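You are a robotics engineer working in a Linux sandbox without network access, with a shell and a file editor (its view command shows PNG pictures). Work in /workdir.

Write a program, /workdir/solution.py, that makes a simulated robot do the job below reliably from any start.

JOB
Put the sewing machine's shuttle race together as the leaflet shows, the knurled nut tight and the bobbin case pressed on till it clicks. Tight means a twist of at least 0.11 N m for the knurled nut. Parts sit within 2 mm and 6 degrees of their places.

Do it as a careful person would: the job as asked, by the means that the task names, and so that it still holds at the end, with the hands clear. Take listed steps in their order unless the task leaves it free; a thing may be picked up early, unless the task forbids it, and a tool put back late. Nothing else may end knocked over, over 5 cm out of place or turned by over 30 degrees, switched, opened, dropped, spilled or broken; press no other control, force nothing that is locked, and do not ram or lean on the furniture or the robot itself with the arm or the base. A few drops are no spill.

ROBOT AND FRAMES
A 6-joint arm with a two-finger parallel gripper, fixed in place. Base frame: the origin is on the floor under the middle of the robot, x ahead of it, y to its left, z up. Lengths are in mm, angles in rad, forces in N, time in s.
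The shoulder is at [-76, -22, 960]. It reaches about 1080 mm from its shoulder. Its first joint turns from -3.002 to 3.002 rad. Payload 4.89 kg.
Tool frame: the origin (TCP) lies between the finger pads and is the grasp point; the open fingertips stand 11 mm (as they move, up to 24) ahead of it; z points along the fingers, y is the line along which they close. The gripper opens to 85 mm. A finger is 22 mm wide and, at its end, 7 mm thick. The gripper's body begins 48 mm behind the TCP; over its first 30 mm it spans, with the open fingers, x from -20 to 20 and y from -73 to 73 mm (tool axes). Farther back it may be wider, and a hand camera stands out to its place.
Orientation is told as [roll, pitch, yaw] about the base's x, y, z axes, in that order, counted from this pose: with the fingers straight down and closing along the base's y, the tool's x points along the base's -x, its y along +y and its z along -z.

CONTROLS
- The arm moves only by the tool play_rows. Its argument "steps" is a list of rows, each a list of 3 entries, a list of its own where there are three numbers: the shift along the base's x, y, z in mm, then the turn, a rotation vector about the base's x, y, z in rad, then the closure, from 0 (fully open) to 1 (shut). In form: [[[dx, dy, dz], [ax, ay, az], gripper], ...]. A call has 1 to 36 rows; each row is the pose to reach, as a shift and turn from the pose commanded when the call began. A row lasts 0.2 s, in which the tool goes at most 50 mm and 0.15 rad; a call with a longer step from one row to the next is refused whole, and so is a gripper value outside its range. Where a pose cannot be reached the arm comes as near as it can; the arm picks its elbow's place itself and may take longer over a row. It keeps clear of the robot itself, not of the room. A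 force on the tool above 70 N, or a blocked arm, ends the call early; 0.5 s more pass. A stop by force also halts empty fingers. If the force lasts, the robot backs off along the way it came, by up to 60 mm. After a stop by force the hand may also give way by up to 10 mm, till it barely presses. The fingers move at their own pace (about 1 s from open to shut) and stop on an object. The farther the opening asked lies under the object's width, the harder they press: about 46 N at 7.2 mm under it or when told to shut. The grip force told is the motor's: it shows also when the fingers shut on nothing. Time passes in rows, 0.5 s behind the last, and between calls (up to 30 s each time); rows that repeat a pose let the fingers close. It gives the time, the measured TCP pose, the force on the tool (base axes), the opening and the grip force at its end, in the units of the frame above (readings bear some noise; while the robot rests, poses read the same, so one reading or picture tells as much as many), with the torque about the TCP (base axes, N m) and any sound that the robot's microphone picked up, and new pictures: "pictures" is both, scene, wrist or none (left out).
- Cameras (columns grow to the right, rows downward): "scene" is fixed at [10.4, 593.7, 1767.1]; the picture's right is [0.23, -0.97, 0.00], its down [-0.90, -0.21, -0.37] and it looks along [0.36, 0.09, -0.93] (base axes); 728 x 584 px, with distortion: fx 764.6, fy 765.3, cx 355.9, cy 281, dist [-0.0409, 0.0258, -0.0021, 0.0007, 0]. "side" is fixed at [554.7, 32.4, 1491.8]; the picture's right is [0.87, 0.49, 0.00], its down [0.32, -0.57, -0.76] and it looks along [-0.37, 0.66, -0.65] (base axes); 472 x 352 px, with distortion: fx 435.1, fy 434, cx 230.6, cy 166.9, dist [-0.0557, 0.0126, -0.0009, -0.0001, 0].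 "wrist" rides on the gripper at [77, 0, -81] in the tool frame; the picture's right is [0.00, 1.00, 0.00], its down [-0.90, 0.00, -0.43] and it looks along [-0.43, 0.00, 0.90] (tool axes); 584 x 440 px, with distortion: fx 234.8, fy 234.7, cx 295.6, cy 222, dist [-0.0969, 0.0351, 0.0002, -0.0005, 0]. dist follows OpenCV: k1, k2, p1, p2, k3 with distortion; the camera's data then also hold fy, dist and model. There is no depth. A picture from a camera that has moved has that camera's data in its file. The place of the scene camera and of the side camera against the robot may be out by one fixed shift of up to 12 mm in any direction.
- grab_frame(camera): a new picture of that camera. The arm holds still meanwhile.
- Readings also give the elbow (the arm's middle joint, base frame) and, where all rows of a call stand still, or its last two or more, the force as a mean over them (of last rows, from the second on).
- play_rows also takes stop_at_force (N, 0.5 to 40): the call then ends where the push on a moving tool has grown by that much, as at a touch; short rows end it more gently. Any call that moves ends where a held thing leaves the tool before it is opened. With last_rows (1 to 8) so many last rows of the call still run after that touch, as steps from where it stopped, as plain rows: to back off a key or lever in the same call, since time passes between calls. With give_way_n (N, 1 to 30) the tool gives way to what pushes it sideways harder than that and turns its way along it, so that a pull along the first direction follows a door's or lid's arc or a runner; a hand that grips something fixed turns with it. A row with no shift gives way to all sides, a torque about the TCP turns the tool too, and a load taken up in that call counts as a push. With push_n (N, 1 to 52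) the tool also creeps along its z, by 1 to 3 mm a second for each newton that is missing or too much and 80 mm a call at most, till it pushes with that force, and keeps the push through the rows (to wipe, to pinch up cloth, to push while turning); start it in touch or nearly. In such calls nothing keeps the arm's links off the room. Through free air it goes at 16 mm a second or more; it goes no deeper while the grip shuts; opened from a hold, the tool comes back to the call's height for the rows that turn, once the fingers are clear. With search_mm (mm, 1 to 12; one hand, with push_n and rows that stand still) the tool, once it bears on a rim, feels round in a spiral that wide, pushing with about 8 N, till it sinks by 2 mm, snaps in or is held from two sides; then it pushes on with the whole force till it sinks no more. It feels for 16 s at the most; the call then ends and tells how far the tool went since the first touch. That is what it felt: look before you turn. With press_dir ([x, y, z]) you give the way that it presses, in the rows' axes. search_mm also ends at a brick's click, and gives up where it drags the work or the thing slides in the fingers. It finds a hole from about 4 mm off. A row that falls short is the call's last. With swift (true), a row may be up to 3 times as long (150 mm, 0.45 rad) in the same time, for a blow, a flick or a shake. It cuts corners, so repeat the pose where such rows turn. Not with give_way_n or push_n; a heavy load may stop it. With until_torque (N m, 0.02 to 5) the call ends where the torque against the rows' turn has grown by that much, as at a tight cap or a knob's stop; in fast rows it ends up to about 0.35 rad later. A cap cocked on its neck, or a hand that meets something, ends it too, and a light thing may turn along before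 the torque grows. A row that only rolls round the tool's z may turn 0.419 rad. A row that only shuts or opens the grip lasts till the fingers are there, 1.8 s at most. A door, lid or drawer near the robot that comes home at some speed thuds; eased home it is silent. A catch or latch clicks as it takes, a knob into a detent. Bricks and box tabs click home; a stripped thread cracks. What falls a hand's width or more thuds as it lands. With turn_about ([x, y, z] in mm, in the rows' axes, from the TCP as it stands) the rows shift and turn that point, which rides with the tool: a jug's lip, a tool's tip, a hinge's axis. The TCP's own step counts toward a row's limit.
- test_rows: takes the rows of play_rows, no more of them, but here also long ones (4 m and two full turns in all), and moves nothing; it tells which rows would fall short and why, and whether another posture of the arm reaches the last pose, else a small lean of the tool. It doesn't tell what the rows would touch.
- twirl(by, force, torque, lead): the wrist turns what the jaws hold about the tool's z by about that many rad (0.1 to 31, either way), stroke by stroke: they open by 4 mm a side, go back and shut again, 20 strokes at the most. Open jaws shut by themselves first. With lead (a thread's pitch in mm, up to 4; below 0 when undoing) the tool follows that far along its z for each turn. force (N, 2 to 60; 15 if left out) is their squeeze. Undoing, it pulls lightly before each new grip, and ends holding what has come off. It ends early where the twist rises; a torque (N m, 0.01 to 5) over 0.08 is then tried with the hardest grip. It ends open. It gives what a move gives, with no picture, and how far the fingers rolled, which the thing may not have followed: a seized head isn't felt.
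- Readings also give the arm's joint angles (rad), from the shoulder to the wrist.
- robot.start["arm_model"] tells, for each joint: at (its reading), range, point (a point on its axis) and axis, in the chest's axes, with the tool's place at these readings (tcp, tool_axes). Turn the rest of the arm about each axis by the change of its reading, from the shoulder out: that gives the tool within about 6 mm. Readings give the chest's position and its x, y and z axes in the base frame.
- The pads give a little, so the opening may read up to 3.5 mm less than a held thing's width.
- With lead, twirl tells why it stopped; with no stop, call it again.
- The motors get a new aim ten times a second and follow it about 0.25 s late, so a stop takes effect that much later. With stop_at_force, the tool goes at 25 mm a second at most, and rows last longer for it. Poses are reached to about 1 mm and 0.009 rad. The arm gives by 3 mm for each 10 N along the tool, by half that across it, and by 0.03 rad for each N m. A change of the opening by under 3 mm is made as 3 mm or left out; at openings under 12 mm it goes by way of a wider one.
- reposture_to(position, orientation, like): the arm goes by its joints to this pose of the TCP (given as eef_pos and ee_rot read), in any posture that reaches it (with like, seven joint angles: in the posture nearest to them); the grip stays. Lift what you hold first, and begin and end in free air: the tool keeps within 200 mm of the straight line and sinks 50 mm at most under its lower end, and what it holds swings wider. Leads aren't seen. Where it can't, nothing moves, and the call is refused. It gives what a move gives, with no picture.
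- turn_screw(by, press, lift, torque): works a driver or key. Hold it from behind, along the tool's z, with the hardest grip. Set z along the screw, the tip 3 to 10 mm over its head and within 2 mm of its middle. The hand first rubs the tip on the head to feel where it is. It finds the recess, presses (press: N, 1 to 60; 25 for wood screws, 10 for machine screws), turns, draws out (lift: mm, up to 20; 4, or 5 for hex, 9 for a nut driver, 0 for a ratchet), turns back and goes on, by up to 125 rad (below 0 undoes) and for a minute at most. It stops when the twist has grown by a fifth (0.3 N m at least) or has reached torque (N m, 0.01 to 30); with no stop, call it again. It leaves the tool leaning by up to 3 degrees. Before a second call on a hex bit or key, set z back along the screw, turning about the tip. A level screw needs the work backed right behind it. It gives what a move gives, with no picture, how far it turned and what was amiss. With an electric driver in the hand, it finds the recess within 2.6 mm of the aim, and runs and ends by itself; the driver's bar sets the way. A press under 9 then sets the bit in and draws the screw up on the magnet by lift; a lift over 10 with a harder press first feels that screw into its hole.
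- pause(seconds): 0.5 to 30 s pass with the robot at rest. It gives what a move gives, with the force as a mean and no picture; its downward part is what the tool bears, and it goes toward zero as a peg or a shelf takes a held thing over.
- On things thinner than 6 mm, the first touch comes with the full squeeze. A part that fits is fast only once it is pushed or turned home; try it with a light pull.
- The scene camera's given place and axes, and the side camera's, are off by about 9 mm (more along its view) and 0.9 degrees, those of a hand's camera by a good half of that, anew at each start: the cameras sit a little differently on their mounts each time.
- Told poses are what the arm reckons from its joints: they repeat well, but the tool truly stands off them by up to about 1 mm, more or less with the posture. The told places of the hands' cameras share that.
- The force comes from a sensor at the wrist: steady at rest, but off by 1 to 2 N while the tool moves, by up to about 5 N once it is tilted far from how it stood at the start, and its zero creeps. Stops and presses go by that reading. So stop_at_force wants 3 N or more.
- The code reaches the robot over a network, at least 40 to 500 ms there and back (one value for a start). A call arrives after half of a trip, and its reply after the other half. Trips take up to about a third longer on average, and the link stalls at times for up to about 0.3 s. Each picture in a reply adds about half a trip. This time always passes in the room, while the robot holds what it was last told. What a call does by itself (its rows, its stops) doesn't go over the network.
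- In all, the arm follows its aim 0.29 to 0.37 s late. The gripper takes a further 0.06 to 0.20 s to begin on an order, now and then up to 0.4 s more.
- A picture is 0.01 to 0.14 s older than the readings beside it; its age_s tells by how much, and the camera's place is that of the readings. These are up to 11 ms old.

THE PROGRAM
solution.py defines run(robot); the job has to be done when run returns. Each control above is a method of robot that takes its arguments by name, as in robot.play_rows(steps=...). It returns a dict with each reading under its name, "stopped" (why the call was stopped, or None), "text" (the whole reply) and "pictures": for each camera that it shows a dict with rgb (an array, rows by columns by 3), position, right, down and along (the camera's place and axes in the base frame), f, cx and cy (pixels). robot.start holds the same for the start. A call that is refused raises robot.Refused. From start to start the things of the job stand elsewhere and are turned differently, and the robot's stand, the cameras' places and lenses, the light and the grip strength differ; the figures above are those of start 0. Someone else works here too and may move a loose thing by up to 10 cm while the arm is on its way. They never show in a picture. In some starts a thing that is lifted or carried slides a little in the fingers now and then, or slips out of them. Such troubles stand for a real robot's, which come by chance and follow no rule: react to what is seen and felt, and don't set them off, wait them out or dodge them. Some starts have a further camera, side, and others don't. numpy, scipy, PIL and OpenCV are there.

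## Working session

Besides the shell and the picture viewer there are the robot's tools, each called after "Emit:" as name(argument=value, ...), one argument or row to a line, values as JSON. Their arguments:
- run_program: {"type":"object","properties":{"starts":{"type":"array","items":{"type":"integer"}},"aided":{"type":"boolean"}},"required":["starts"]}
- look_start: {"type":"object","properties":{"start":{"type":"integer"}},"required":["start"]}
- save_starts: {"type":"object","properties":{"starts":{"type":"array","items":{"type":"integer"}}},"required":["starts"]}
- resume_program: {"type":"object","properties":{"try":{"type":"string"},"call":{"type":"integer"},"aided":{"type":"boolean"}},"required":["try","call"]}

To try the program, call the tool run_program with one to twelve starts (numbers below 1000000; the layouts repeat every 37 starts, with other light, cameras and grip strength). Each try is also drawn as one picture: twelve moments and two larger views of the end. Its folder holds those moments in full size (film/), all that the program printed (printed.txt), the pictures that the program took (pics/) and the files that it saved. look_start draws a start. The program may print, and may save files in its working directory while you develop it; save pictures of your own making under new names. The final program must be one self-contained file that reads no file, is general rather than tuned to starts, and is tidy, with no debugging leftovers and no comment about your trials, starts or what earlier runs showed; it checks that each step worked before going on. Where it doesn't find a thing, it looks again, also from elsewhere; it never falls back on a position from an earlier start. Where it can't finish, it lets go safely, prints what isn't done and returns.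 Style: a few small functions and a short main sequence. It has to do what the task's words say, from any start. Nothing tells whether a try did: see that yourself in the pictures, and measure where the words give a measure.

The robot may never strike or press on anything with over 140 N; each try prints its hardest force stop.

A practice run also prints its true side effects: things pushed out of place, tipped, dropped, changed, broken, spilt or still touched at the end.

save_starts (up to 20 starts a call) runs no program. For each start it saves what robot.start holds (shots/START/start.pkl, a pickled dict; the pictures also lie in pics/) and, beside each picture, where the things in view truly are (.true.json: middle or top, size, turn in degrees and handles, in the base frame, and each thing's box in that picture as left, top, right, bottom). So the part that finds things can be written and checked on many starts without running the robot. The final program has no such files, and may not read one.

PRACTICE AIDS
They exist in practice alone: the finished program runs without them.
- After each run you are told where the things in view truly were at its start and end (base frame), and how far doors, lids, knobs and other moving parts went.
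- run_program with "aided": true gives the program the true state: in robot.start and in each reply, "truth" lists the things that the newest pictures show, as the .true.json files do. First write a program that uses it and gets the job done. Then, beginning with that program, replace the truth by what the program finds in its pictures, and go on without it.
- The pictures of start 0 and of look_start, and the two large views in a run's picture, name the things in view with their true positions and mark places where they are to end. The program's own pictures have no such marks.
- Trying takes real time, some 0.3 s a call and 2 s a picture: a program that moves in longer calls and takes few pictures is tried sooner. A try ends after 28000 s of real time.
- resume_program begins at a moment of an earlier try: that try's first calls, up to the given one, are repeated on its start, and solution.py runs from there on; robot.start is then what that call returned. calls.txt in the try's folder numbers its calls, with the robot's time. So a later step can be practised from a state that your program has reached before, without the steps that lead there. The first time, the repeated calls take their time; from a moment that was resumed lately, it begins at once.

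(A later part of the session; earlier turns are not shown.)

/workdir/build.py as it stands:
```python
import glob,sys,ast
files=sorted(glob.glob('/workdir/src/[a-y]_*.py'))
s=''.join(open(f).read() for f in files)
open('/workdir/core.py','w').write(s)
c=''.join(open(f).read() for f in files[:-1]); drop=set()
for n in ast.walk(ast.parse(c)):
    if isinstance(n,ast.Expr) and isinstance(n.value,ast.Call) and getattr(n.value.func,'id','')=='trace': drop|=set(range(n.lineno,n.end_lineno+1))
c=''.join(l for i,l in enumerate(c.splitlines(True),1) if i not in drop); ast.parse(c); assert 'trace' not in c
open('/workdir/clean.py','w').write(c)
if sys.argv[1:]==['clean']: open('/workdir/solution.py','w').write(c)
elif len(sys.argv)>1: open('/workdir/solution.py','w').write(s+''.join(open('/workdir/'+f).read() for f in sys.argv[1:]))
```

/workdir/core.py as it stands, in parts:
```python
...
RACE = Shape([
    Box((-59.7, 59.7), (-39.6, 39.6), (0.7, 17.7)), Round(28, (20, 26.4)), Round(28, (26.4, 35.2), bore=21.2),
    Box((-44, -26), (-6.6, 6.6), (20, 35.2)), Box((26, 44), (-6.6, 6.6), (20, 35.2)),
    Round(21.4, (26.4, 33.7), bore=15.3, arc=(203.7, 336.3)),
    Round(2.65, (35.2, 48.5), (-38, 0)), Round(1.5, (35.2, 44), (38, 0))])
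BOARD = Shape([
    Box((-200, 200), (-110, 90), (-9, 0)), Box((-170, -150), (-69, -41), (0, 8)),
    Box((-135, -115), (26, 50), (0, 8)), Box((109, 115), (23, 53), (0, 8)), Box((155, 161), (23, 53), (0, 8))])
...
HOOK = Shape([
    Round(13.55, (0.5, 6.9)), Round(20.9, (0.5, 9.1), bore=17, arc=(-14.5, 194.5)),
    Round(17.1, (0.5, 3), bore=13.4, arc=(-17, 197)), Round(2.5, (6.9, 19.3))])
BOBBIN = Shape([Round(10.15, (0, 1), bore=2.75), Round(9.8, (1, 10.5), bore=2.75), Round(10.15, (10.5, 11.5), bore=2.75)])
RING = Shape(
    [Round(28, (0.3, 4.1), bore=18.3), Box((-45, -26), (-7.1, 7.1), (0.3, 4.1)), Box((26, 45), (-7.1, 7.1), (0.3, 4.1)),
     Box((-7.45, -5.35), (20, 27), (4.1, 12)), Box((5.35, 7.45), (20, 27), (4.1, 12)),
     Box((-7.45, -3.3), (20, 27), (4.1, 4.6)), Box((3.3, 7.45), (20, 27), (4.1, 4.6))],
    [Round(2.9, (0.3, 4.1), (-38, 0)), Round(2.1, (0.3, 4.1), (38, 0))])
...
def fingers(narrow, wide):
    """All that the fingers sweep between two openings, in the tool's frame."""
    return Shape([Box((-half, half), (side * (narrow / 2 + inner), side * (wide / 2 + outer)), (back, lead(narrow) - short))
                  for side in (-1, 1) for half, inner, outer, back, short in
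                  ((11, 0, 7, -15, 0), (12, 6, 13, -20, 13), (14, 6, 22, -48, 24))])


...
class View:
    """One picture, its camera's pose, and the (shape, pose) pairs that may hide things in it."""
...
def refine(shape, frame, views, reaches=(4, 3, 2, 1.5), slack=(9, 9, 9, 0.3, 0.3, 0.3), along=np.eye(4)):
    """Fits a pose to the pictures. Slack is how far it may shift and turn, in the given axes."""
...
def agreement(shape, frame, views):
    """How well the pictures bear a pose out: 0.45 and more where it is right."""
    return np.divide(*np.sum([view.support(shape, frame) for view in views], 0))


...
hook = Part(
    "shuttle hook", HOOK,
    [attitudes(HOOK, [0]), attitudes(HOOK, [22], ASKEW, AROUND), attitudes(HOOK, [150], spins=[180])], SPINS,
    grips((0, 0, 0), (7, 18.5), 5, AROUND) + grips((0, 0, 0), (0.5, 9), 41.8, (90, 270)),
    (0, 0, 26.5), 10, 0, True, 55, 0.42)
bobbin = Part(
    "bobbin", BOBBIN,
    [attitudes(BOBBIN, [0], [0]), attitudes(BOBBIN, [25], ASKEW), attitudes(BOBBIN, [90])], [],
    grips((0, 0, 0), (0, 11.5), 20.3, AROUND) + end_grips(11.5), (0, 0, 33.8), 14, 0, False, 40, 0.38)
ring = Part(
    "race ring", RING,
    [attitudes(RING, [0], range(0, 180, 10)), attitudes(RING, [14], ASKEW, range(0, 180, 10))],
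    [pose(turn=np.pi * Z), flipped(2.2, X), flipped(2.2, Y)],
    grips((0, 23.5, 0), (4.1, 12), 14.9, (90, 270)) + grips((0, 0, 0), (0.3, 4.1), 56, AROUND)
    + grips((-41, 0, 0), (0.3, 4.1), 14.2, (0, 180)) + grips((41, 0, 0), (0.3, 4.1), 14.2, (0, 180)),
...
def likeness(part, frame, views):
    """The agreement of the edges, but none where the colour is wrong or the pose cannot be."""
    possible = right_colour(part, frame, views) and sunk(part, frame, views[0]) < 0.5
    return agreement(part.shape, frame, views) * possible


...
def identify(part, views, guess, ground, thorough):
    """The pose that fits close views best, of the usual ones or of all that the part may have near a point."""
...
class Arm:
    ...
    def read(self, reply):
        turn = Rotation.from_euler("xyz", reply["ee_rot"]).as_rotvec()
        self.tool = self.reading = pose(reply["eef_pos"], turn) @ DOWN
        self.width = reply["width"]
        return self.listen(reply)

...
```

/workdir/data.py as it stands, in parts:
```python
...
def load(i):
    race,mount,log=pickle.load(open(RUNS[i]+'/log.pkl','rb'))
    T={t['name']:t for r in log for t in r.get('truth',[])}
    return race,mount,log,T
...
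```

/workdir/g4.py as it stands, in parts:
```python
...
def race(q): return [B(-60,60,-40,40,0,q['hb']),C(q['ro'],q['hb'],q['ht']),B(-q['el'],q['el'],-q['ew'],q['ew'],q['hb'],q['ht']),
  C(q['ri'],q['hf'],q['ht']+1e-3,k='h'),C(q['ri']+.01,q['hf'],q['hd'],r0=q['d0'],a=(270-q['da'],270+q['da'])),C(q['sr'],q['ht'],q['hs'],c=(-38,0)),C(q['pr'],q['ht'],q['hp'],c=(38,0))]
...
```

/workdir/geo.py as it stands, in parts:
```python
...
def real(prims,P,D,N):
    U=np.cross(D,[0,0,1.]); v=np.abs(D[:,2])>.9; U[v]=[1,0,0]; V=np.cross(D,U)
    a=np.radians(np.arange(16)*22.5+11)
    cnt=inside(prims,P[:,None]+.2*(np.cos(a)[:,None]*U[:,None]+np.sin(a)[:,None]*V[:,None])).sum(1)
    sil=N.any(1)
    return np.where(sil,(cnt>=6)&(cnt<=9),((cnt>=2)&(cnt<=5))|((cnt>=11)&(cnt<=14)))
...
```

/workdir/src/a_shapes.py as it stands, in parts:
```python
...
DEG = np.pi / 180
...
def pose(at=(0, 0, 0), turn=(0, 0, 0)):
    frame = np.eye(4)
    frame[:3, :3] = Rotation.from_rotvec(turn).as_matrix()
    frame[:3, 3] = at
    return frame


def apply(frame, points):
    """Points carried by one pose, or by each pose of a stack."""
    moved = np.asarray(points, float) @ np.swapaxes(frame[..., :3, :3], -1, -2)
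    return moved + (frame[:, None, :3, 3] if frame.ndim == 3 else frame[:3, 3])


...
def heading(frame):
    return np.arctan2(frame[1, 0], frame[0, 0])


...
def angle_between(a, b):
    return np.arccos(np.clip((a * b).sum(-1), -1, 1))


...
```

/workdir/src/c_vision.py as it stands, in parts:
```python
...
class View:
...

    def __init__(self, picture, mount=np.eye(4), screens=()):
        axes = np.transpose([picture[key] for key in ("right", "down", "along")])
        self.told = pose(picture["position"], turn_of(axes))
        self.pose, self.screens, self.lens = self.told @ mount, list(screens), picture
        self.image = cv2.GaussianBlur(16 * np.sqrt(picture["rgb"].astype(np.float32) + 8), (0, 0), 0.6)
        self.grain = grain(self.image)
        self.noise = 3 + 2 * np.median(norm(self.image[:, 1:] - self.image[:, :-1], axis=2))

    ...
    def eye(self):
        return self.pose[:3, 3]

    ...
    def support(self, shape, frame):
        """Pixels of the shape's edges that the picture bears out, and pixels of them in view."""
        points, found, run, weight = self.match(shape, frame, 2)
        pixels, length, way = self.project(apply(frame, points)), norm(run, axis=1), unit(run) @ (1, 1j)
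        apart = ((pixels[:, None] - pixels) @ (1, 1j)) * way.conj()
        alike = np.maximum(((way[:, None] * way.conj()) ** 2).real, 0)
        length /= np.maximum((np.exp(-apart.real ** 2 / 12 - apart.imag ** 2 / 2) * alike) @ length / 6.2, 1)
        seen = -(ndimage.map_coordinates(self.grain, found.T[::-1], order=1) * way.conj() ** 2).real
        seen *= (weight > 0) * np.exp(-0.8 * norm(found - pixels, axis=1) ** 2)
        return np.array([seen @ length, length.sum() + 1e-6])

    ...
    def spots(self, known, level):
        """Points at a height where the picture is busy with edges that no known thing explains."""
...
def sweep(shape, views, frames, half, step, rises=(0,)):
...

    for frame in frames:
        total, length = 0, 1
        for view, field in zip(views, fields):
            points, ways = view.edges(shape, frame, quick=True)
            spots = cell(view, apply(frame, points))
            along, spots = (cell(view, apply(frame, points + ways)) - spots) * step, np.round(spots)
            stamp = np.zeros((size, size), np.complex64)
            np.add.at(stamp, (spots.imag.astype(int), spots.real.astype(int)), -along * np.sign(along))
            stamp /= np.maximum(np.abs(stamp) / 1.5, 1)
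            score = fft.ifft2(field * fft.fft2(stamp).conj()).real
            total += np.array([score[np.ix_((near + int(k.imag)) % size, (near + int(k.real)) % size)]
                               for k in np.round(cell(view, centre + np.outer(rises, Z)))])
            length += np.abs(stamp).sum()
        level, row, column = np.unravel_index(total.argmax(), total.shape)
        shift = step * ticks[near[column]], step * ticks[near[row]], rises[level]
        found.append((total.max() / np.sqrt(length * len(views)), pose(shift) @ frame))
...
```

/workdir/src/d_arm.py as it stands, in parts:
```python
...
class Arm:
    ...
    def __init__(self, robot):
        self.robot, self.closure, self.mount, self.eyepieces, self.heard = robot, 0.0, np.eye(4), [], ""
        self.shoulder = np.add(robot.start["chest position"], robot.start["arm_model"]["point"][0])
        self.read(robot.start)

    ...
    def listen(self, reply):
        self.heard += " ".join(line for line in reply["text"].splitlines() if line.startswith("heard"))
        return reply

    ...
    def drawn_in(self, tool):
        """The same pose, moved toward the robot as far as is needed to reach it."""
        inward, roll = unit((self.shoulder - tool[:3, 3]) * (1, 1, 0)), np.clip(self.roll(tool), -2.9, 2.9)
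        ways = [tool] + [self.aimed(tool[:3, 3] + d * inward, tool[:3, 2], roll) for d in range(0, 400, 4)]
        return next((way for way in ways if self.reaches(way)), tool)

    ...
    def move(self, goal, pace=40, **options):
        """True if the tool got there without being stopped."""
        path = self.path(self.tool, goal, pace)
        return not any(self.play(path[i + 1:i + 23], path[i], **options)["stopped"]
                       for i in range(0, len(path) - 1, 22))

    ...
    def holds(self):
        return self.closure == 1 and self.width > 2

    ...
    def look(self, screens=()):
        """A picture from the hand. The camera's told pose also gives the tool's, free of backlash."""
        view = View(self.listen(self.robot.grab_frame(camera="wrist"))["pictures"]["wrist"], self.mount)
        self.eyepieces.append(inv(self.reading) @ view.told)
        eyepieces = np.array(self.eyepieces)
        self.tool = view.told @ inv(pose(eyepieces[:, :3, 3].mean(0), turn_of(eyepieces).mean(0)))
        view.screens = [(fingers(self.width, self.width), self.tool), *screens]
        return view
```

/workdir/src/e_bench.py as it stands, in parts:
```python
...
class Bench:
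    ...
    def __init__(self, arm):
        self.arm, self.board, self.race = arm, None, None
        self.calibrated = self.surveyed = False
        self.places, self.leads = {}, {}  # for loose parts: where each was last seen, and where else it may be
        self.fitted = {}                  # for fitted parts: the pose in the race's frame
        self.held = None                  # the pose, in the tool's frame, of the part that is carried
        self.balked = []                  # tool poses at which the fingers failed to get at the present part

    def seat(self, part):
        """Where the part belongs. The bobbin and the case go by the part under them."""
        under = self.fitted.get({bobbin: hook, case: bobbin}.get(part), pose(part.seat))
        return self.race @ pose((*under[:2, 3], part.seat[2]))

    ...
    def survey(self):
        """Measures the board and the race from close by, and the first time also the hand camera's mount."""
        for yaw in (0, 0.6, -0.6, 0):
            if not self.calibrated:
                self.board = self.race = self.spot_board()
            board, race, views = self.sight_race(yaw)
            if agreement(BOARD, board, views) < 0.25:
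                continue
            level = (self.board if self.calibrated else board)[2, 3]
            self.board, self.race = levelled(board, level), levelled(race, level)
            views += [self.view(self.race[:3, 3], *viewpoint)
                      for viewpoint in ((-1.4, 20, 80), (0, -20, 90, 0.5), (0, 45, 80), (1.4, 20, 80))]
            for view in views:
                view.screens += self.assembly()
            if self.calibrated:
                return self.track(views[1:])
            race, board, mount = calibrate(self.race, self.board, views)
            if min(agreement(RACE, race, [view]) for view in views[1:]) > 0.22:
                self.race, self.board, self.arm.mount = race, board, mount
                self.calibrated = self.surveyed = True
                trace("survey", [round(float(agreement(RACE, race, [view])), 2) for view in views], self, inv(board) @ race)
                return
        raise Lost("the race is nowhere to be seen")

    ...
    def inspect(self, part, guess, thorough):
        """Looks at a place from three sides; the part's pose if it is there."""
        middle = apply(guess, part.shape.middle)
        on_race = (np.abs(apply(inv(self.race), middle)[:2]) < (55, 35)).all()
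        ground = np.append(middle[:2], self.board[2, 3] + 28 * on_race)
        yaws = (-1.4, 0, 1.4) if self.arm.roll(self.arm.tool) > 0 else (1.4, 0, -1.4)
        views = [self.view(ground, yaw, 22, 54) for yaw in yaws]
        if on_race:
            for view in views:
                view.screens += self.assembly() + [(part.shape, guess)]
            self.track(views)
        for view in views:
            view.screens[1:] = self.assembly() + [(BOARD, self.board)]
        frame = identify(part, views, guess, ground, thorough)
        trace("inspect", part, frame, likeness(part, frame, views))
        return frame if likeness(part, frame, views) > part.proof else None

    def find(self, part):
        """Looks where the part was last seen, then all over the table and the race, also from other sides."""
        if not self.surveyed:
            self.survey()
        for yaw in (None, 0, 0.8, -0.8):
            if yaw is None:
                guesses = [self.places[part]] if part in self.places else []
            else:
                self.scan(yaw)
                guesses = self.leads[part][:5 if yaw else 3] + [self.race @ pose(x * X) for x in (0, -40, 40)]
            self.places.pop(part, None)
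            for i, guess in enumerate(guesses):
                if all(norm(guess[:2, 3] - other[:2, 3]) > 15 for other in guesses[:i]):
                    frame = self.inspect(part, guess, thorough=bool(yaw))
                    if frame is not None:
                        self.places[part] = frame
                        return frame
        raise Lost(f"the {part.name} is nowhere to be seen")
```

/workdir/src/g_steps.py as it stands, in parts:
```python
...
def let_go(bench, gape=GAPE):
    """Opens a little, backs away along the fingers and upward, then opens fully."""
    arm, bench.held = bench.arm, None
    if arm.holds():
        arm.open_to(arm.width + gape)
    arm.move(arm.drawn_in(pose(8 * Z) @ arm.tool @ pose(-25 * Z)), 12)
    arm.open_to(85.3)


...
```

View /workdir/v/a.png

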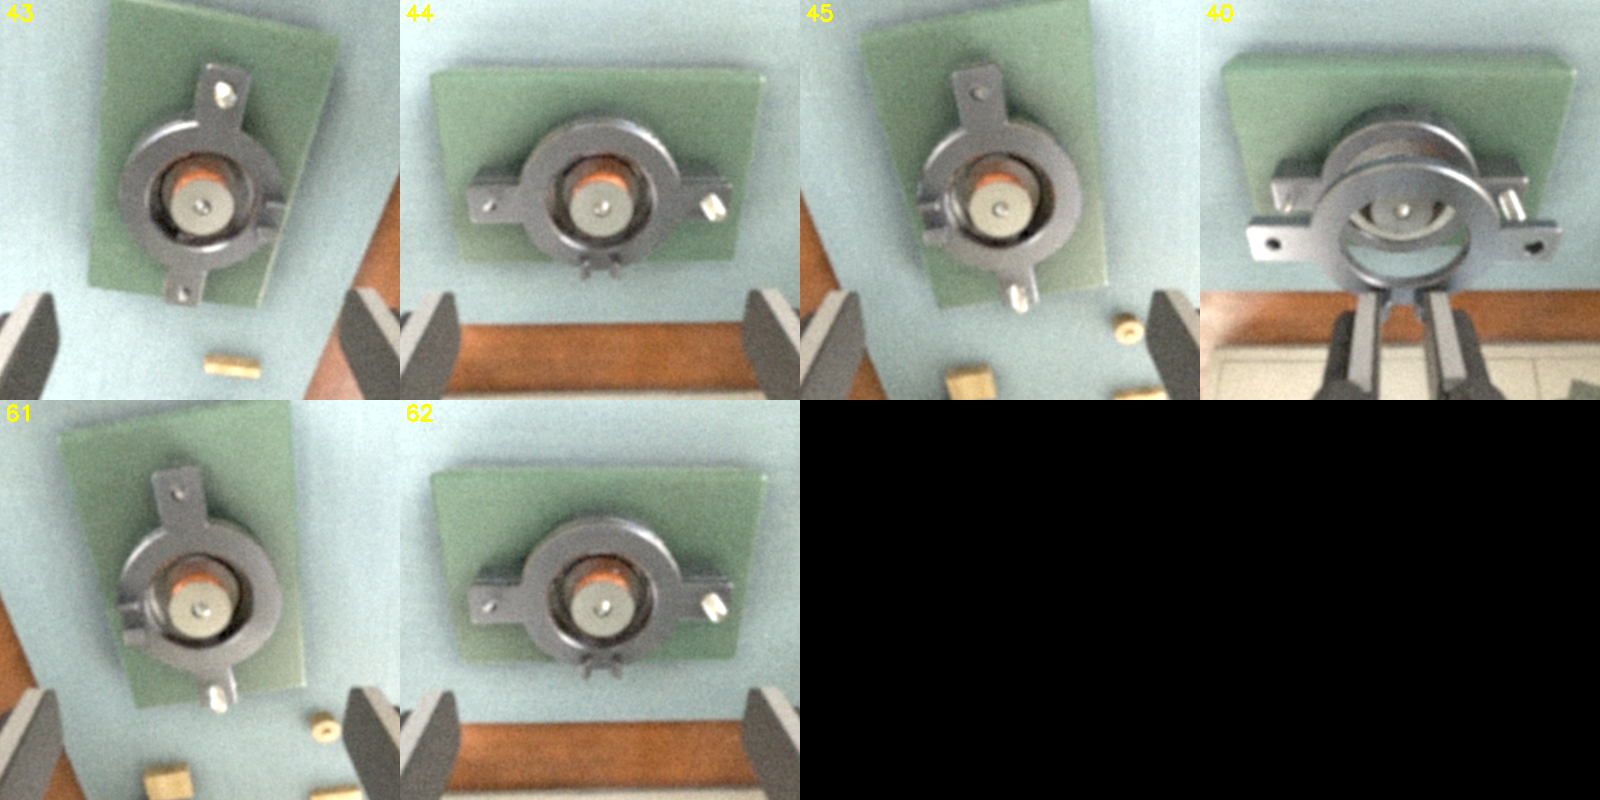

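```bash
cd /workdir && ls runs | sed 's/_.*//' | uniq -c | tr '\n' ' '; cat > t47.py <<'E'
import glob,re,numpy as np
rows=[]
for d in sorted(glob.glob('runs/01[3-9]_*')+glob.glob('runs/02*')):
    try: L=open(d+'/log.txt').read().split('\n')
    except Exception: continue
    q=None; r={}
    for i,l in enumerate(L):
        m=re.search(r'survey \[(.*?)\]',l)
        if m: q=np.mean([float(x) for x in m.group(1).split(',')][1:])
        m=re.search(r'\] (inspect|before pick|in hand) (shuttle hook|bobbin case|bobbin|race ring|knurled nut) @\((\S+) (\S+) (\S+) \|.*?\) (\S+).*TRUE mid\((\S+) (\S+) (\S+)\)',l)
        if m:
            k,p=m.group(1),m.group(2); x,y,z,a,tx,ty,tz=map(float,m.groups()[2:])
            ok=np.hypot(x-tx,y-ty)<14
            if k=='inspect': k='seat' if z>20 else 'table'
            r.setdefault((k if ok else 'false',p),[]).append(a)
        m=re.search(r'\] race \(.*\) (\S+)$',l)
        if m: r.setdefault(('race',''),[]).append(float(m.group(1)))
    if q: rows.append((q,d,r))
rows.sort(key=lambda r:r[0]); P=['shuttle hook','bobbin','race ring','knurled nut','bobbin case']
print(len(rows))
for q,d,r in rows[:14]+rows[-3:]:
    print('%.2f %-13s'%(q,d[5:]),'race %.2f'%min(r.get(('race',''),[9])),*[k[:5]+' '+' '.join('%2.0f'%(100*min(r[k,p])) if (k,p) in r else '--' for p in P)+' |' for k in('table','seat','before pick','in hand')])
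for k in('table','seat','before pick','in hand','false'):
    for p in P:
        v=np.array([(a,a/q*0.5) for q,d,r in rows for a in r.get((k,p),[])])
        if len(v): print(k,p,len(v),*[np.sort(v[:,j])[::-1 if k=='false' else 1][:5].round(2) for j in (0,1)],'med',np.median(v,0).round(2))
E
python3 t47.py
```

```text
      1 003       3 004       1 005      12 006       1 007       1 008       8 009      12 010       1 011      12 012       1 013       1 014       1 015       1 016       1 017      12 018      12 019      12 020 37
0.30 013_start54   race 0.33 table -- -- -- 39 -- | seat -- -- -- 40 -- | befor -- -- -- 19 -- | in ha -- -- -- 22 -- |
0.40 020_start128  race 0.21 table 52 52 41 -- -- | seat 60 53 26 -- -- | befor 51 60 41 -- -- | in ha 46 49 33 -- -- |
0.43 020_start131  race 0.26 table 57 61 44 36 53 | seat 63 47 38 44 51 | befor 55 72 45 51 56 | in ha 46 58 36 51 41 |
0.44 018_start59   race 0.25 table 63 63 56 45 56 | seat 65 52 42 41 50 | befor 54 68 55 47 55 | in ha 42 62 39 53 55 |
0.46 019_start101  race 0.35 table 55 59 50 58 43 | seat 62 56 40 47 52 | befor 53 67 46 56 43 | in ha 44 47 44 48 39 |
0.49 019_start115  race 0.29 table 64 61 55 37 38 | seat 67 57 40 45 57 | befor 65 59 51 50 36 | in ha 56 46 29 48 28 |
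0.50 020_start118  race 0.32 table 63 63 53 55 62 | seat 64 53 43 42 52 | befor 65 76 48 52 63 | in ha 47 65 43 48 49 |
0.50 019_start118  race 0.36 table 63 64 54 55 50 | seat 65 51 42 43 -- | befor 65 74 50 54 56 | in ha 48 65 42 49 42 |
0.51 020_start134  race 0.34 table 64 59 48 53 66 | seat 71 56 48 48 62 | befor 54 71 52 66 68 | in ha 42 60 46 45 55 |
0.53 020_start126  race 0.37 table 62 62 50 30 58 | seat 69 57 46 48 61 | befor 53 76 48 29 60 | in ha 50 69 41 34 56 |
0.53 020_start129  race 0.39 table 72 72 42 46 62 | seat 71 58 48 44 61 | befor 67 76 45 52 68 | in ha 48 67 45 57 55 |
0.53 018_start62   race 0.37 table 66 63 48 52 53 | seat 67 58 43 47 55 | befor 57 64 52 60 54 | in ha 51 50 41 39 48 |
0.53 019_start112  race 0.42 table 61 65 62 58 58 | seat 70 61 48 53 59 | befor 62 73 65 61 61 | in ha 55 59 24 55 59 |
0.54 019_start123  race 0.38 table 30 69 51 35 49 | seat 68 55 52 42 54 | befor 59 62 54 35 52 | in ha 41 60 46 43 56 |
0.60 019_start111  race 0.43 table 72 71 59 56 48 | seat 75 65 56 47 61 | befor 68 79 59 61 41 | in ha 68 75 53 57 53 |
0.60 019_start114  race 0.48 table 70 70 61 52 66 | seat 74 63 53 54 65 | befor 63 73 61 63 74 | in ha 49 60 52 55 60 |
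0.62 019_start120  race 0.39 table 74 74 61 56 64 | seat 74 63 58 49 65 | befor 69 79 61 61 71 | in ha 63 75 54 55 57 |
table shuttle hook 42 [0.3  0.52 0.55 0.57 0.61] [0.28 0.53 0.55 0.56 0.57] med [0.66 0.6 ]
table bobbin 37 [0.52 0.58 0.59 0.59 0.61] [0.53 0.55 0.55 0.56 0.56] med [0.66 0.59]
table race ring 42 [0.41 0.42 0.44 0.48 0.48] [0.4  0.45 0.45 0.45 0.45] med [0.57 0.52]
table knurled nut 47 [0.3  0.35 0.36 0.37 0.39] [0.29 0.33 0.37 0.38 0.39] med [0.52 0.46]
table bobbin case 89 [0.38 0.43 0.44 0.46 0.47] [0.37 0.38 0.39 0.4  0.44] med [0.59 0.53]
seat shuttle hook 38 [0.6  0.62 0.63 0.63 0.64] [0.59 0.59 0.6  0.6  0.6 ] med [0.71 0.63]
seat bobbin 36 [0.47 0.51 0.52 0.53 0.53] [0.49 0.51 0.51 0.51 0.51] med [0.6  0.53]
seat race ring 39 [0.26 0.26 0.29 0.3  0.38] [0.32 0.32 0.36 0.37 0.39] med [0.48 0.44]
seat knurled nut 47 [0.4  0.4  0.4  0.41 0.42] [0.38 0.38 0.39 0.39 0.39] med [0.47 0.45]
seat bobbin case 71 [0.5  0.51 0.52 0.52 0.53] [0.5  0.5  0.51 0.51 0.51] med [0.62 0.55]
before pick shuttle hook 43 [0.51 0.53 0.53 0.53 0.54] [0.45 0.48 0.48 0.48 0.49] med [0.62 0.57]
before pick bobbin 37 [0.59 0.6  0.62 0.62 0.62] [0.55 0.56 0.58 0.58 0.59] med [0.72 0.64]
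before pick race ring 42 [0.41 0.45 0.45 0.46 0.48] [0.42 0.43 0.44 0.45 0.46] med [0.56 0.51]
before pick knurled nut 58 [0.19 0.19 0.21 0.21 0.21] [0.28 0.32 0.32 0.33 0.34] med [0.54 0.51]
before pick bobbin case 93 [0.36 0.41 0.42 0.43 0.49] [0.34 0.35 0.37 0.43 0.44] med [0.61 0.58]
in hand shuttle hook 40 [0.26 0.41 0.42 0.42 0.44] [0.23 0.38 0.38 0.4  0.41] med [0.5  0.46]
in hand bobbin 37 [0.17 0.46 0.47 0.49 0.49] [0.15 0.42 0.43 0.47 0.47] med [0.6  0.55]
in hand race ring 38 [0.24 0.29 0.33 0.36 0.36] [0.22 0.29 0.33 0.38 0.38] med [0.48 0.43]
in hand knurled nut 45 [0.22 0.34 0.39 0.43 0.43] [0.32 0.37 0.37 0.37 0.39] med [0.51 0.47]
in hand bobbin case 73 [0.28 0.39 0.41 0.42 0.44] [0.28 0.39 0.39 0.42 0.42] med [0.52 0.48]
false shuttle hook 6 [0.35 0.31 0.31 0.17 0.17] [0.33 0.29 0.29 0.16 0.16] med [0.24 0.22]
false race ring 6 [0.15 0.08 0.08 0.07 0.06] [0.19 0.1  0.1  0.07 0.06] med [0.08 0.08]
false knurled nut 3 [0. 0. 0.] [0. 0. 0.] med [0. 0.]
false bobbin case 7 [0.22 0.22 0.16 0.15 0.13] [0.19 0.19 0.14 0.13 0.11] med [0.15 0.13]
```

```bash
cd /workdir && cat > t48.py <<'E'
from data import *
import re,sys
out=[]
for d in sorted(glob.glob('runs/018_*')+glob.glob('runs/019_*')+glob.glob('runs/02*'))[int(sys.argv[1])::2]:
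    L=open(d+'/log.txt').read(); race,mount,pics=pickle.load(open(d+'/pics.pkl','rb'))
    q=np.mean([float(x) for x in re.search(r'survey \[(.*?)\]',L).group(1).split(',')][1:])
    res=[]
    for pat in (r'p(\d+) t\d+\] SEATED bobbin @',r'p(\d+) t\d+\] inspect race ring @\(-?[01]\.\d -?[01]\.\d 3[67]'):
        m=re.search(pat,L)
        if not m: res.append('--'); continue
        k=int(m.group(1)); P=pics[k-3:k]; rc=pics[k]['race'] if k<len(pics) else race
        views=[View(p['pictures']['wrist'],mount,[(fingers(85,85),p['tool']),(RACE,rc),(HOOK,rc@pose(hook.seat)),(BOBBIN,rc@pose(bobbin.seat)),(BOARD,race)]) for p in P]
        g=rc@pose(ring.seat); f=identify(ring,views,g,apply(rc,28*Z),False); o=inv(rc)@f
        n=refine(RING,g,views,(2,1.5),(0.5,0.5,0.3,0,0,0.02))
        res.append('%.2f (z %.1f yaw %4.0f tilt %3.0f) at seat %.2f race %.2f'%(likeness(ring,f,views),o[2,3],heading(o)/DEG,angle_between(o[:3,2],Z)/DEG,agreement(RING,n,views),agreement(RACE,rc,views)))
    print('%.2f'%q,d[5:],*res,sep=' | ',flush=True)
E
(OMP_NUM_THREADS=1 python3 t48.py 0 > o0.txt & OMP_NUM_THREADS=1 python3 t48.py 1 > o1.txt; wait); sort o0.txt o1.txt | awk 'NR<16 || NR%3==0'
```

```text
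0.40 | 020_start128 | 0.24 (z 36.7 yaw   -0 tilt  10) at seat 0.20 race 0.38 | 0.31 (z 36.5 yaw    1 tilt   3) at seat 0.31 race 0.22
0.43 | 020_start131 | 0.28 (z 34.1 yaw   -0 tilt   9) at seat 0.25 race 0.39 | 0.38 (z 36.5 yaw    0 tilt   0) at seat 0.38 race 0.23
0.44 | 018_start59 | 0.28 (z 36.9 yaw   -1 tilt  12) at seat 0.23 race 0.41 | 0.42 (z 36.8 yaw    0 tilt   0) at seat 0.42 race 0.22
0.46 | 019_start101 | 0.24 (z 35.3 yaw   -0 tilt  11) at seat 0.21 race 0.43 | 0.40 (z 36.1 yaw    0 tilt   0) at seat 0.40 race 0.27
0.49 | 019_start115 | 0.26 (z 36.8 yaw   -0 tilt  10) at seat 0.23 race 0.42 | 0.40 (z 36.9 yaw    0 tilt   0) at seat 0.40 race 0.27
0.50 | 019_start118 | 0.31 (z 34.8 yaw    0 tilt  12) at seat 0.27 race 0.46 | 0.41 (z 37.2 yaw    0 tilt   2) at seat 0.40 race 0.29
0.50 | 020_start118 | 0.31 (z 35.2 yaw   -0 tilt   6) at seat 0.25 race 0.46 | 0.43 (z 36.6 yaw   -0 tilt   0) at seat 0.43 race 0.29
0.51 | 020_start134 | 0.31 (z 36.3 yaw   -1 tilt   7) at seat 0.26 race 0.47 | 0.48 (z 36.4 yaw   -0 tilt   0) at seat 0.48 race 0.30
0.53 | 018_start62 | 0.36 (z 40.6 yaw -179 tilt 173) at seat 0.24 race 0.47 | 0.43 (z 36.5 yaw    0 tilt   0) at seat 0.42 race 0.30
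0.53 | 019_start112 | 0.30 (z 37.7 yaw   -0 tilt  10) at seat 0.25 race 0.52 | 0.48 (z 36.5 yaw    1 tilt   0) at seat 0.48 race 0.33
0.53 | 020_start126 | 0.30 (z 36.5 yaw   -1 tilt   6) at seat 0.27 race 0.49 | 0.46 (z 36.8 yaw   -0 tilt   0) at seat 0.46 race 0.31
0.53 | 020_start129 | 0.35 (z 40.3 yaw -180 tilt 176) at seat 0.28 race 0.51 | 0.48 (z 36.8 yaw    0 tilt   0) at seat 0.45 race 0.32
0.54 | 018_start64 | 0.34 (z 36.3 yaw   -0 tilt  11) at seat 0.27 race 0.55 | 0.50 (z 36.5 yaw   -1 tilt   0) at seat 0.50 race 0.31
0.54 | 018_start66 | 0.31 (z 35.6 yaw    1 tilt  12) at seat 0.24 race 0.48 | 0.42 (z 36.6 yaw    0 tilt   0) at seat 0.42 race 0.29
0.54 | 019_start123 | 0.00 (z 37.9 yaw    0 tilt 175) at seat 0.25 race 0.52 | --
0.55 | 020_start124 | 0.32 (z 35.1 yaw  180 tilt   5) at seat 0.28 race 0.46 | 0.51 (z 37.0 yaw    0 tilt   0) at seat 0.50 race 0.29
0.57 | 019_start121 | 0.29 (z 37.0 yaw   -1 tilt   7) at seat 0.25 race 0.52 | 0.46 (z 36.4 yaw    0 tilt   0) at seat 0.45 race 0.34
0.58 | 020_start125 | 0.34 (z 36.0 yaw   -1 tilt   5) at seat 0.30 race 0.55 | 0.51 (z 36.6 yaw   -0 tilt   0) at seat 0.51 race 0.32
0.58 | 020_start133 | 0.33 (z 34.8 yaw   -0 tilt   6) at seat 0.29 race 0.53 | 0.50 (z 36.8 yaw   -0 tilt   0) at seat 0.50 race 0.34
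0.60 | 018_start71 | 0.37 (z 40.8 yaw -179 tilt 173) at seat 0.27 race 0.57 | 0.53 (z 36.5 yaw   -0 tilt   0) at seat 0.53 race 0.35
0.60 | 019_start111 | 0.34 (z 35.7 yaw   -1 tilt  13) at seat 0.31 race 0.60 | 0.56 (z 36.6 yaw   -0 tilt   0) at seat 0.56 race 0.35
0.62 | 019_start120 | 0.00 (z 35.2 yaw   -0 tilt  13) at seat 0.31 race 0.58 | 0.58 (z 36.4 yaw    0 tilt   0) at seat 0.58 race 0.35
```

```bash
cd /workdir && grep -n "nut" runs/020_start118/log.txt | cut -c1-220 | tail -8; echo; sed -n '/race ring/,$p' runs/020_start126/log.txt | cut -c1-250 | grep -v "\] race (" | head -34
```

```text
40:[136 p51 t324] in hand knurled nut @(-38.7 0.3 59.6 | yaw 60.5 tilt 0.2) 0.48 60.13 (-0.03 0.14 -0.06 | -0.0 -0.0 0.0) slid @(-38.9 3.0 59.0 | yaw 60.4 tilt 9.2) 0.52 65.90 1.28  TRUE mid(-38.2 -1.0 67.4) yaw 158 tilt
48:[152 p56 t507] inspect knurled nut @(-36.5 0.3 42.4 | yaw 10.8 tilt 8.7) 0.55  TRUE mid(-38.0 -0.1 49.4) yaw 148 tilt 0
49:[152 p56 t507] plan knurled nut tool @(-40.5 -0.4 69.0 | yaw -139.0 tilt 171.3) width 19.60 goal @(-38.0 -0.0 41.3 | yaw 10.8 tilt 0.0) True  TRUE mid(-38.0 -0.1 49.4) yaw 148 tilt 0
50:[157 p57 t520] before pick knurled nut @(-36.8 -0.0 42.3 | yaw 10.8 tilt 8.7) 0.52 (-0.36 -0.23 -0.03 | 0.0 0.0 0.0)  TRUE mid(-38.0 -0.1 49.4) yaw 148 tilt 0
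51:[160 p58 t524] gripped knurled nut (0.52 -0.17 0.47 | 0.4 -0.3 -0.2) 19.80  TRUE mid(-38.0 -0.1 49.4) yaw 149 tilt 0
53:[161 p58 t526] TROUBLE the knurled nut does not come up
55:[170 p61 t543] inspect knurled nut @(-38.5 -0.4 42.8 | yaw 8.4 tilt 0.0) 0.42  TRUE mid(-38.1 -1.0 49.4) yaw 149 tilt 0
56:[170 p61 t543] SEATED knurled nut @(-38.5 -0.4 42.8 | yaw 8.4 tilt 0.0) (-38.45 -0.45 42.77 | 0.0 -0.0 8.4)  TRUE mid(-38.1 -1.0 49.4) yaw 149 tilt 0

[99 p37 t237] inspect race ring @(-5.9 93.0 -0.7 | yaw -0.3 tilt 16.3) 0.53  TRUE mid(-6.9 95.4 4.9) yaw 0 tilt 17
[99 p37 t237] plan race ring tool @(-5.0 97.4 20.2 | yaw -63.6 tilt 162.3) width 56.00 goal @(-130.2 -13.8 15.8 | yaw 0.1 tilt 35.0) False  TRUE mid(-6.9 95.4 4.9) yaw 0 tilt 17
[103 p38 t252] before pick race ring @(-5.9 93.3 -0.6 | yaw -0.4 tilt 16.5) 0.49 (-0.07 0.30 0.13 | -0.2 0.1 -0.1)  TRUE mid(-6.9 95.4 4.9) yaw 0 tilt 17
[106 p39 t256] gripped race ring (0.03 -0.27 0.82 | 0.2 -0.1 0.0) 56.00  TRUE mid(-6.9 94.4 4.9) yaw 0 tilt 17
   <109> play_rows {} -> [-129.1   -2.5   68.3] F[0.7, -0.3, -0.1] M[0.03, 0.1, 0.01] w22.0 g1.2 stopped=stopped in row 10: the held thing left the tool; the commanded pose is :: 
[109 p39 t262] TROUBLE a move was stopped
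   <113> play_rows {'stop_at_force': 4} -> [-129.1   -3.1   36.8] F[0.1, -1.1, 1.6] M[-0.01, 0.04, 0.01] w0.0 g39.5 stopped=stopped in row 8: the force on the tool changed by as much as was aske :: 
[121 p42 t285] inspect race ring @(-132.2 -17.1 0.9 | yaw -0.3 tilt 0.0) 0.50  TRUE mid(-132.6 -16.9 5.9) yaw 0 tilt 0
[121 p42 t285] plan race ring tool @(-132.1 6.4 30.3 | yaw -90.3 tilt 180.0) width 14.90 goal @(0.0 0.0 36.6 | yaw -0.0 tilt 0.0) True  TRUE mid(-132.6 -16.9 5.9) yaw 0 tilt 0
[124 p43 t301] before pick race ring @(-132.2 -17.3 0.9 | yaw -0.3 tilt 0.1) 0.48 (-0.02 -0.12 0.01 | -0.1 -0.1 -0.0)  TRUE mid(-132.6 -16.9 5.9) yaw 0 tilt 0
[127 p44 t305] gripped race ring (-0.04 0.04 -0.57 | -0.3 -0.2 0.1) 14.80  TRUE mid(-132.6 -16.9 5.9) yaw 0 tilt 0
[131 p45 t310] in hand race ring @(-0.4 -0.1 58.3 | yaw -0.1 tilt 0.3) 0.41 228.79 (-0.08 0.40 0.78 | -0.0 -0.2 -0.1) slid @(-0.5 0.3 57.4 | yaw -0.1 tilt 2.9) 0.47 282.83 0.59  TRUE mid(-0.6 0.4 61.9) yaw 0 tilt 4
   <136> play_rows {'stop_at_force': 4} -> [ 1.2 24.  65.9] F[-0.1, 0.0, 0.3] M[-0.02, -0.06, 0.02] w14.8 g48.5 stopped=stopped in row 29: the force on the tool changed by as much as was ask :: 
[136 p47 t320] left -0.36 (0.65 0.47 36.38 | -0.3 0.2 -0.1)
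[145 p50 t338] inspect race ring @(0.1 0.4 36.8 | yaw -0.1 tilt 0.0) 0.46  TRUE mid(-0.8 0.6 41.9) yaw 0 tilt 0
[145 p50 t338] SEATED race ring @(0.1 0.4 36.8 | yaw -0.1 tilt 0.0) (0.08 0.37 36.81 | -0.0 0.0 -0.1)  TRUE mid(-0.8 0.6 41.9) yaw 0 tilt 0
[151 p53 t360] inspect knurled nut @(224.1 -35.7 2.2 | yaw 81.0 tilt 94.5) 0.30  TRUE mid(212.3 -33.8 -0.1) yaw 91 tilt 90
[151 p53 t360] plan knurled nut tool @(213.6 -41.0 27.3 | yaw -97.8 tilt 174.6) width 15.30 goal @(138.0 -5.8 9.5 | yaw -119.9 tilt 90.0) False  TRUE mid(212.3 -33.8 -0.1) yaw 91 tilt 90
[155 p54 t372] before pick knurled nut @(224.2 -35.2 2.2 | yaw 81.1 tilt 94.5) 0.29 (0.44 -0.18 -0.07 | -0.0 -0.1 -0.0)  TRUE mid(212.3 -33.8 -0.1) yaw 91 tilt 90
[158 p55 t376] gripped knurled nut (-0.53 1.17 0.01 | 0.2 -0.2 0.2) 16.40  TRUE mid(216.3 -33.8 -0.1) yaw 82 tilt 89
[165 p56 t393] in hand knurled nut @(137.0 -7.3 22.8 | yaw -118.9 tilt 89.5) 0.34 20.77 (-0.02 0.31 -0.20 | 0.0 0.0 -0.3) slid @(137.4 -6.5 24.9 | yaw -121.4 tilt 90.4) 0.34 21.38 2.15  TRUE mid(143.2 -10.0 21.9) yaw 51 tilt 93
   <166> play_rows {'stop_at_force': 4} -> [137.2 -22.   33.7] F[-0.9, 0.6, -2.8] M[-0.2, -0.3, -0.04] w16.4 g48.8 stopped=stopped in row 28: the force on the tool changed by as much as was ask :: 
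[166 p56 t400] set down knurled nut @(138.0 -5.8 9.5 | yaw -119.9 tilt 90.0) @(138.0 -6.3 11.0 | yaw -119.1 tilt 89.6)  TRUE mid(143.2 -10.0 21.9) yaw 51 tilt 93
[176 p59 t423] inspect knurled nut @(150.7 -15.1 8.7 | yaw -124.4 tilt 91.2) 0.46  TRUE mid(144.2 -10.0 8.9) yaw 56 tilt 90
[176 p59 t423] plan knurled nut tool @(134.2 -3.5 28.6 | yaw 146.1 tilt 163.8) width 19.60 goal @(145.8 -10.3 1.0 | yaw -119.9 tilt 10.0) False  TRUE mid(144.2 -10.0 8.9) yaw 56 tilt 90
[179 p60 t433] before pick knurled nut @(151.4 -15.1 8.9 | yaw -124.4 tilt 91.2) 0.63 (-0.31 0.23 -0.61 | 0.0 0.0 -0.0)  TRUE mid(144.2 -10.0 8.9) yaw 56 tilt 90
[182 p61 t437] gripped knurled nut (0.03 -0.21 -0.32 | 0.3 0.0 0.1) 18.40  TRUE mid(144.2 -9.0 8.9) yaw 55 tilt 90
[188 p62 t449] in hand knurled nut @(146.4 -11.4 14.4 | yaw -119.8 tilt 9.9) 0.65 85.17 (-0.18 0.52 -0.45 | -0.0 -0.0 0.2) slid @(146.7 -11.4 14.3 | yaw -119.7 tilt 10.9) 0.68 87.70 0.32  TRUE mid(144.2 -11.0 22.9) yaw 113 tilt 9
   <189> play_rows {'stop_at_force': 4} -> [156.8 -22.4  23.9] F[3.8, -1.3, -2.8] M[0.29, -0.03, 0.36] w18.4 g49.0 stopped=stopped in row 28: the force on the tool changed by as much as was ask :: 
[189 p62 t456] set down knurled nut @(145.8 -10.3 1.0 | yaw -119.9 tilt 10.0) @(146.5 -10.2 1.3 | yaw -119.8 tilt 9.9)  TRUE mid(144.2 -11.0 22.9) yaw 113 tilt 9
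[199 p65 t480] inspect knurled nut @(146.1 -11.2 0.6 | yaw 72.6 tilt 0.0) 0.54  TRUE mid(145.2 -11.0 7.9) yaw 114 tilt 0
[199 p65 t480] plan knurled nut tool @(146.1 -11.2 29.1 | yaw -92.4 tilt 180.0) width 19.60 goal @(-38.0 0.0 41.3 | yaw 72.6 tilt 0.0) True  TRUE mid(145.2 -11.0 7.9) yaw 114 tilt 0
[202 p66 t492] before pick knurled nut @(146.3 -11.6 0.6 | yaw 72.6 tilt 0.0) 0.58 (-0.37 -0.28 -0.02 | 0.0 -0.0 -0.0)  TRUE mid(145.2 -11.0 7.9) yaw 114 tilt 0
[205 p67 t496] gripped knurled nut (0.26 -0.65 -0.17 | 0.4 0.0 0.4) 18.40  TRUE mid(144.2 -11.0 7.9) yaw 110 tilt 0
```

```bash
cd /workdir && python3 - <<'E'
def sub(p,*pairs):
    s=open(p).read()
    for a,b in pairs:
        assert s.count(a)==1,(p,a,s.count(a)); s=s.replace(a,b)
    open(p,'w').write(s)
sub('src/c_vision.py',
('''    def __init__(self, picture, mount=np.eye(4), screens=()):''','''    def __init__(self, picture, mount=np.eye(4), screens=(), clarity=1):'''),
('''        self.pose, self.screens, self.lens = self.told @ mount, list(screens), picture
''','''        self.pose, self.screens, self.lens, self.clarity = self.told @ mount, list(screens), picture, clarity
'''),
('''return np.array([seen @ length, length.sum() + 1e-6])''','''return np.array([seen @ length / self.clarity, length.sum() + 1e-6])'''),
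('''np.add.at(stamp, (spots.imag.astype(int), spots.real.astype(int)), -along * np.sign(along))''',
 '''np.add.at(stamp, (spots.imag.astype(int) % size, spots.real.astype(int) % size), -along * np.sign(along))'''))
sub('src/d_arm.py',
('''        self.robot, self.closure, self.mount, self.eyepieces, self.heard = robot, 0.0, np.eye(4), [], ""
''','''        self.robot, self.closure, self.heard = robot, 0.0, ""
        self.eyepieces = []     # the hand camera's told poses in the tool's frame
        self.mount = np.eye(4)  # how it truly sits against its told pose
        self.clarity = 1        # how well its pictures show edges: less if they are blurred or grainy
'''),
('''        view = View(self.listen(self.robot.grab_frame(camera="wrist"))["pictures"]["wrist"], self.mount)
''','''        picture = self.listen(self.robot.grab_frame(camera="wrist"))["pictures"]["wrist"]
        view = View(picture, self.mount, clarity=self.clarity)
'''))
sub('src/e_bench.py',
('''            if min(agreement(RACE, race, [view]) for view in views[1:]) > 0.22:
                self.race, self.board, self.arm.mount = race, board, mount
''','''            scores = [agreement(RACE, race, [view]) for view in views[1:]]
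            if min(scores) > 0.2:
                self.race, self.board, self.arm.mount = race, board, mount
                self.arm.clarity = np.clip(np.mean(scores) / 0.53, 0.65, 1.1)
'''),
('''        return frame if likeness(part, frame, views) > part.proof else None
''','''        # A seated ring has few edges of its own, but it hides those of the race.
        proof = min(part.proof, agreement(RACE, self.race, views)) if on_race and part is ring else part.proof
        return frame if likeness(part, frame, views) > proof else None
'''),
('''                guesses = self.leads[part][:5 if yaw else 3] + [self.race @ pose(x * X) for x in (0, -40, 40)]
''','''                guesses = self.leads[part][:5 if yaw else 3] + [self.seat(part)]
                guesses += [self.race @ pose(x * X) for x in (0, -40, 40)]
'''))
sub('src/g_steps.py',
('''        if arm.holds():
            arm.move(arm.drawn_in(pose(20 * Z) @ arm.tool), 8, stop_at_force=7)
            middle''','''        if arm.holds():
            arm.move(arm.drawn_in(pose(20 * Z) @ arm.tool), 8, stop_at_force=7)
        if arm.holds():
            middle'''))
E
python3 build.py dev.py; grep -n "screens" src/*.py | cut -c1-170
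```

```text
src/c_vision.py:20:    def __init__(self, picture, mount=np.eye(4), screens=(), clarity=1):
src/c_vision.py:23:        self.pose, self.screens, self.lens, self.clarity = self.told @ mount, list(screens), picture, clarity
src/c_vision.py:53:        for other, place in () if quick else self.screens:
src/c_wparts.py:90:    return max([0] + [-1.5 - shape.distance(apply(inv(place), points)).min() for shape, place in view.screens])
src/d_arm.py:111:    def look(self, screens=()):
src/d_arm.py:118:        view.screens = [(fingers(self.width, self.width), self.tool), *screens]
src/e_bench.py:105:                view.screens += self.assembly()
src/e_bench.py:161:                view.screens += self.assembly() + [(part.shape, guess)]
src/e_bench.py:164:            view.screens[1:] = self.assembly() + [(BOARD, self.board)]
src/g_steps.py:60:    view.screens.append((part.shape, bench.arm.tool @ bench.held))
```

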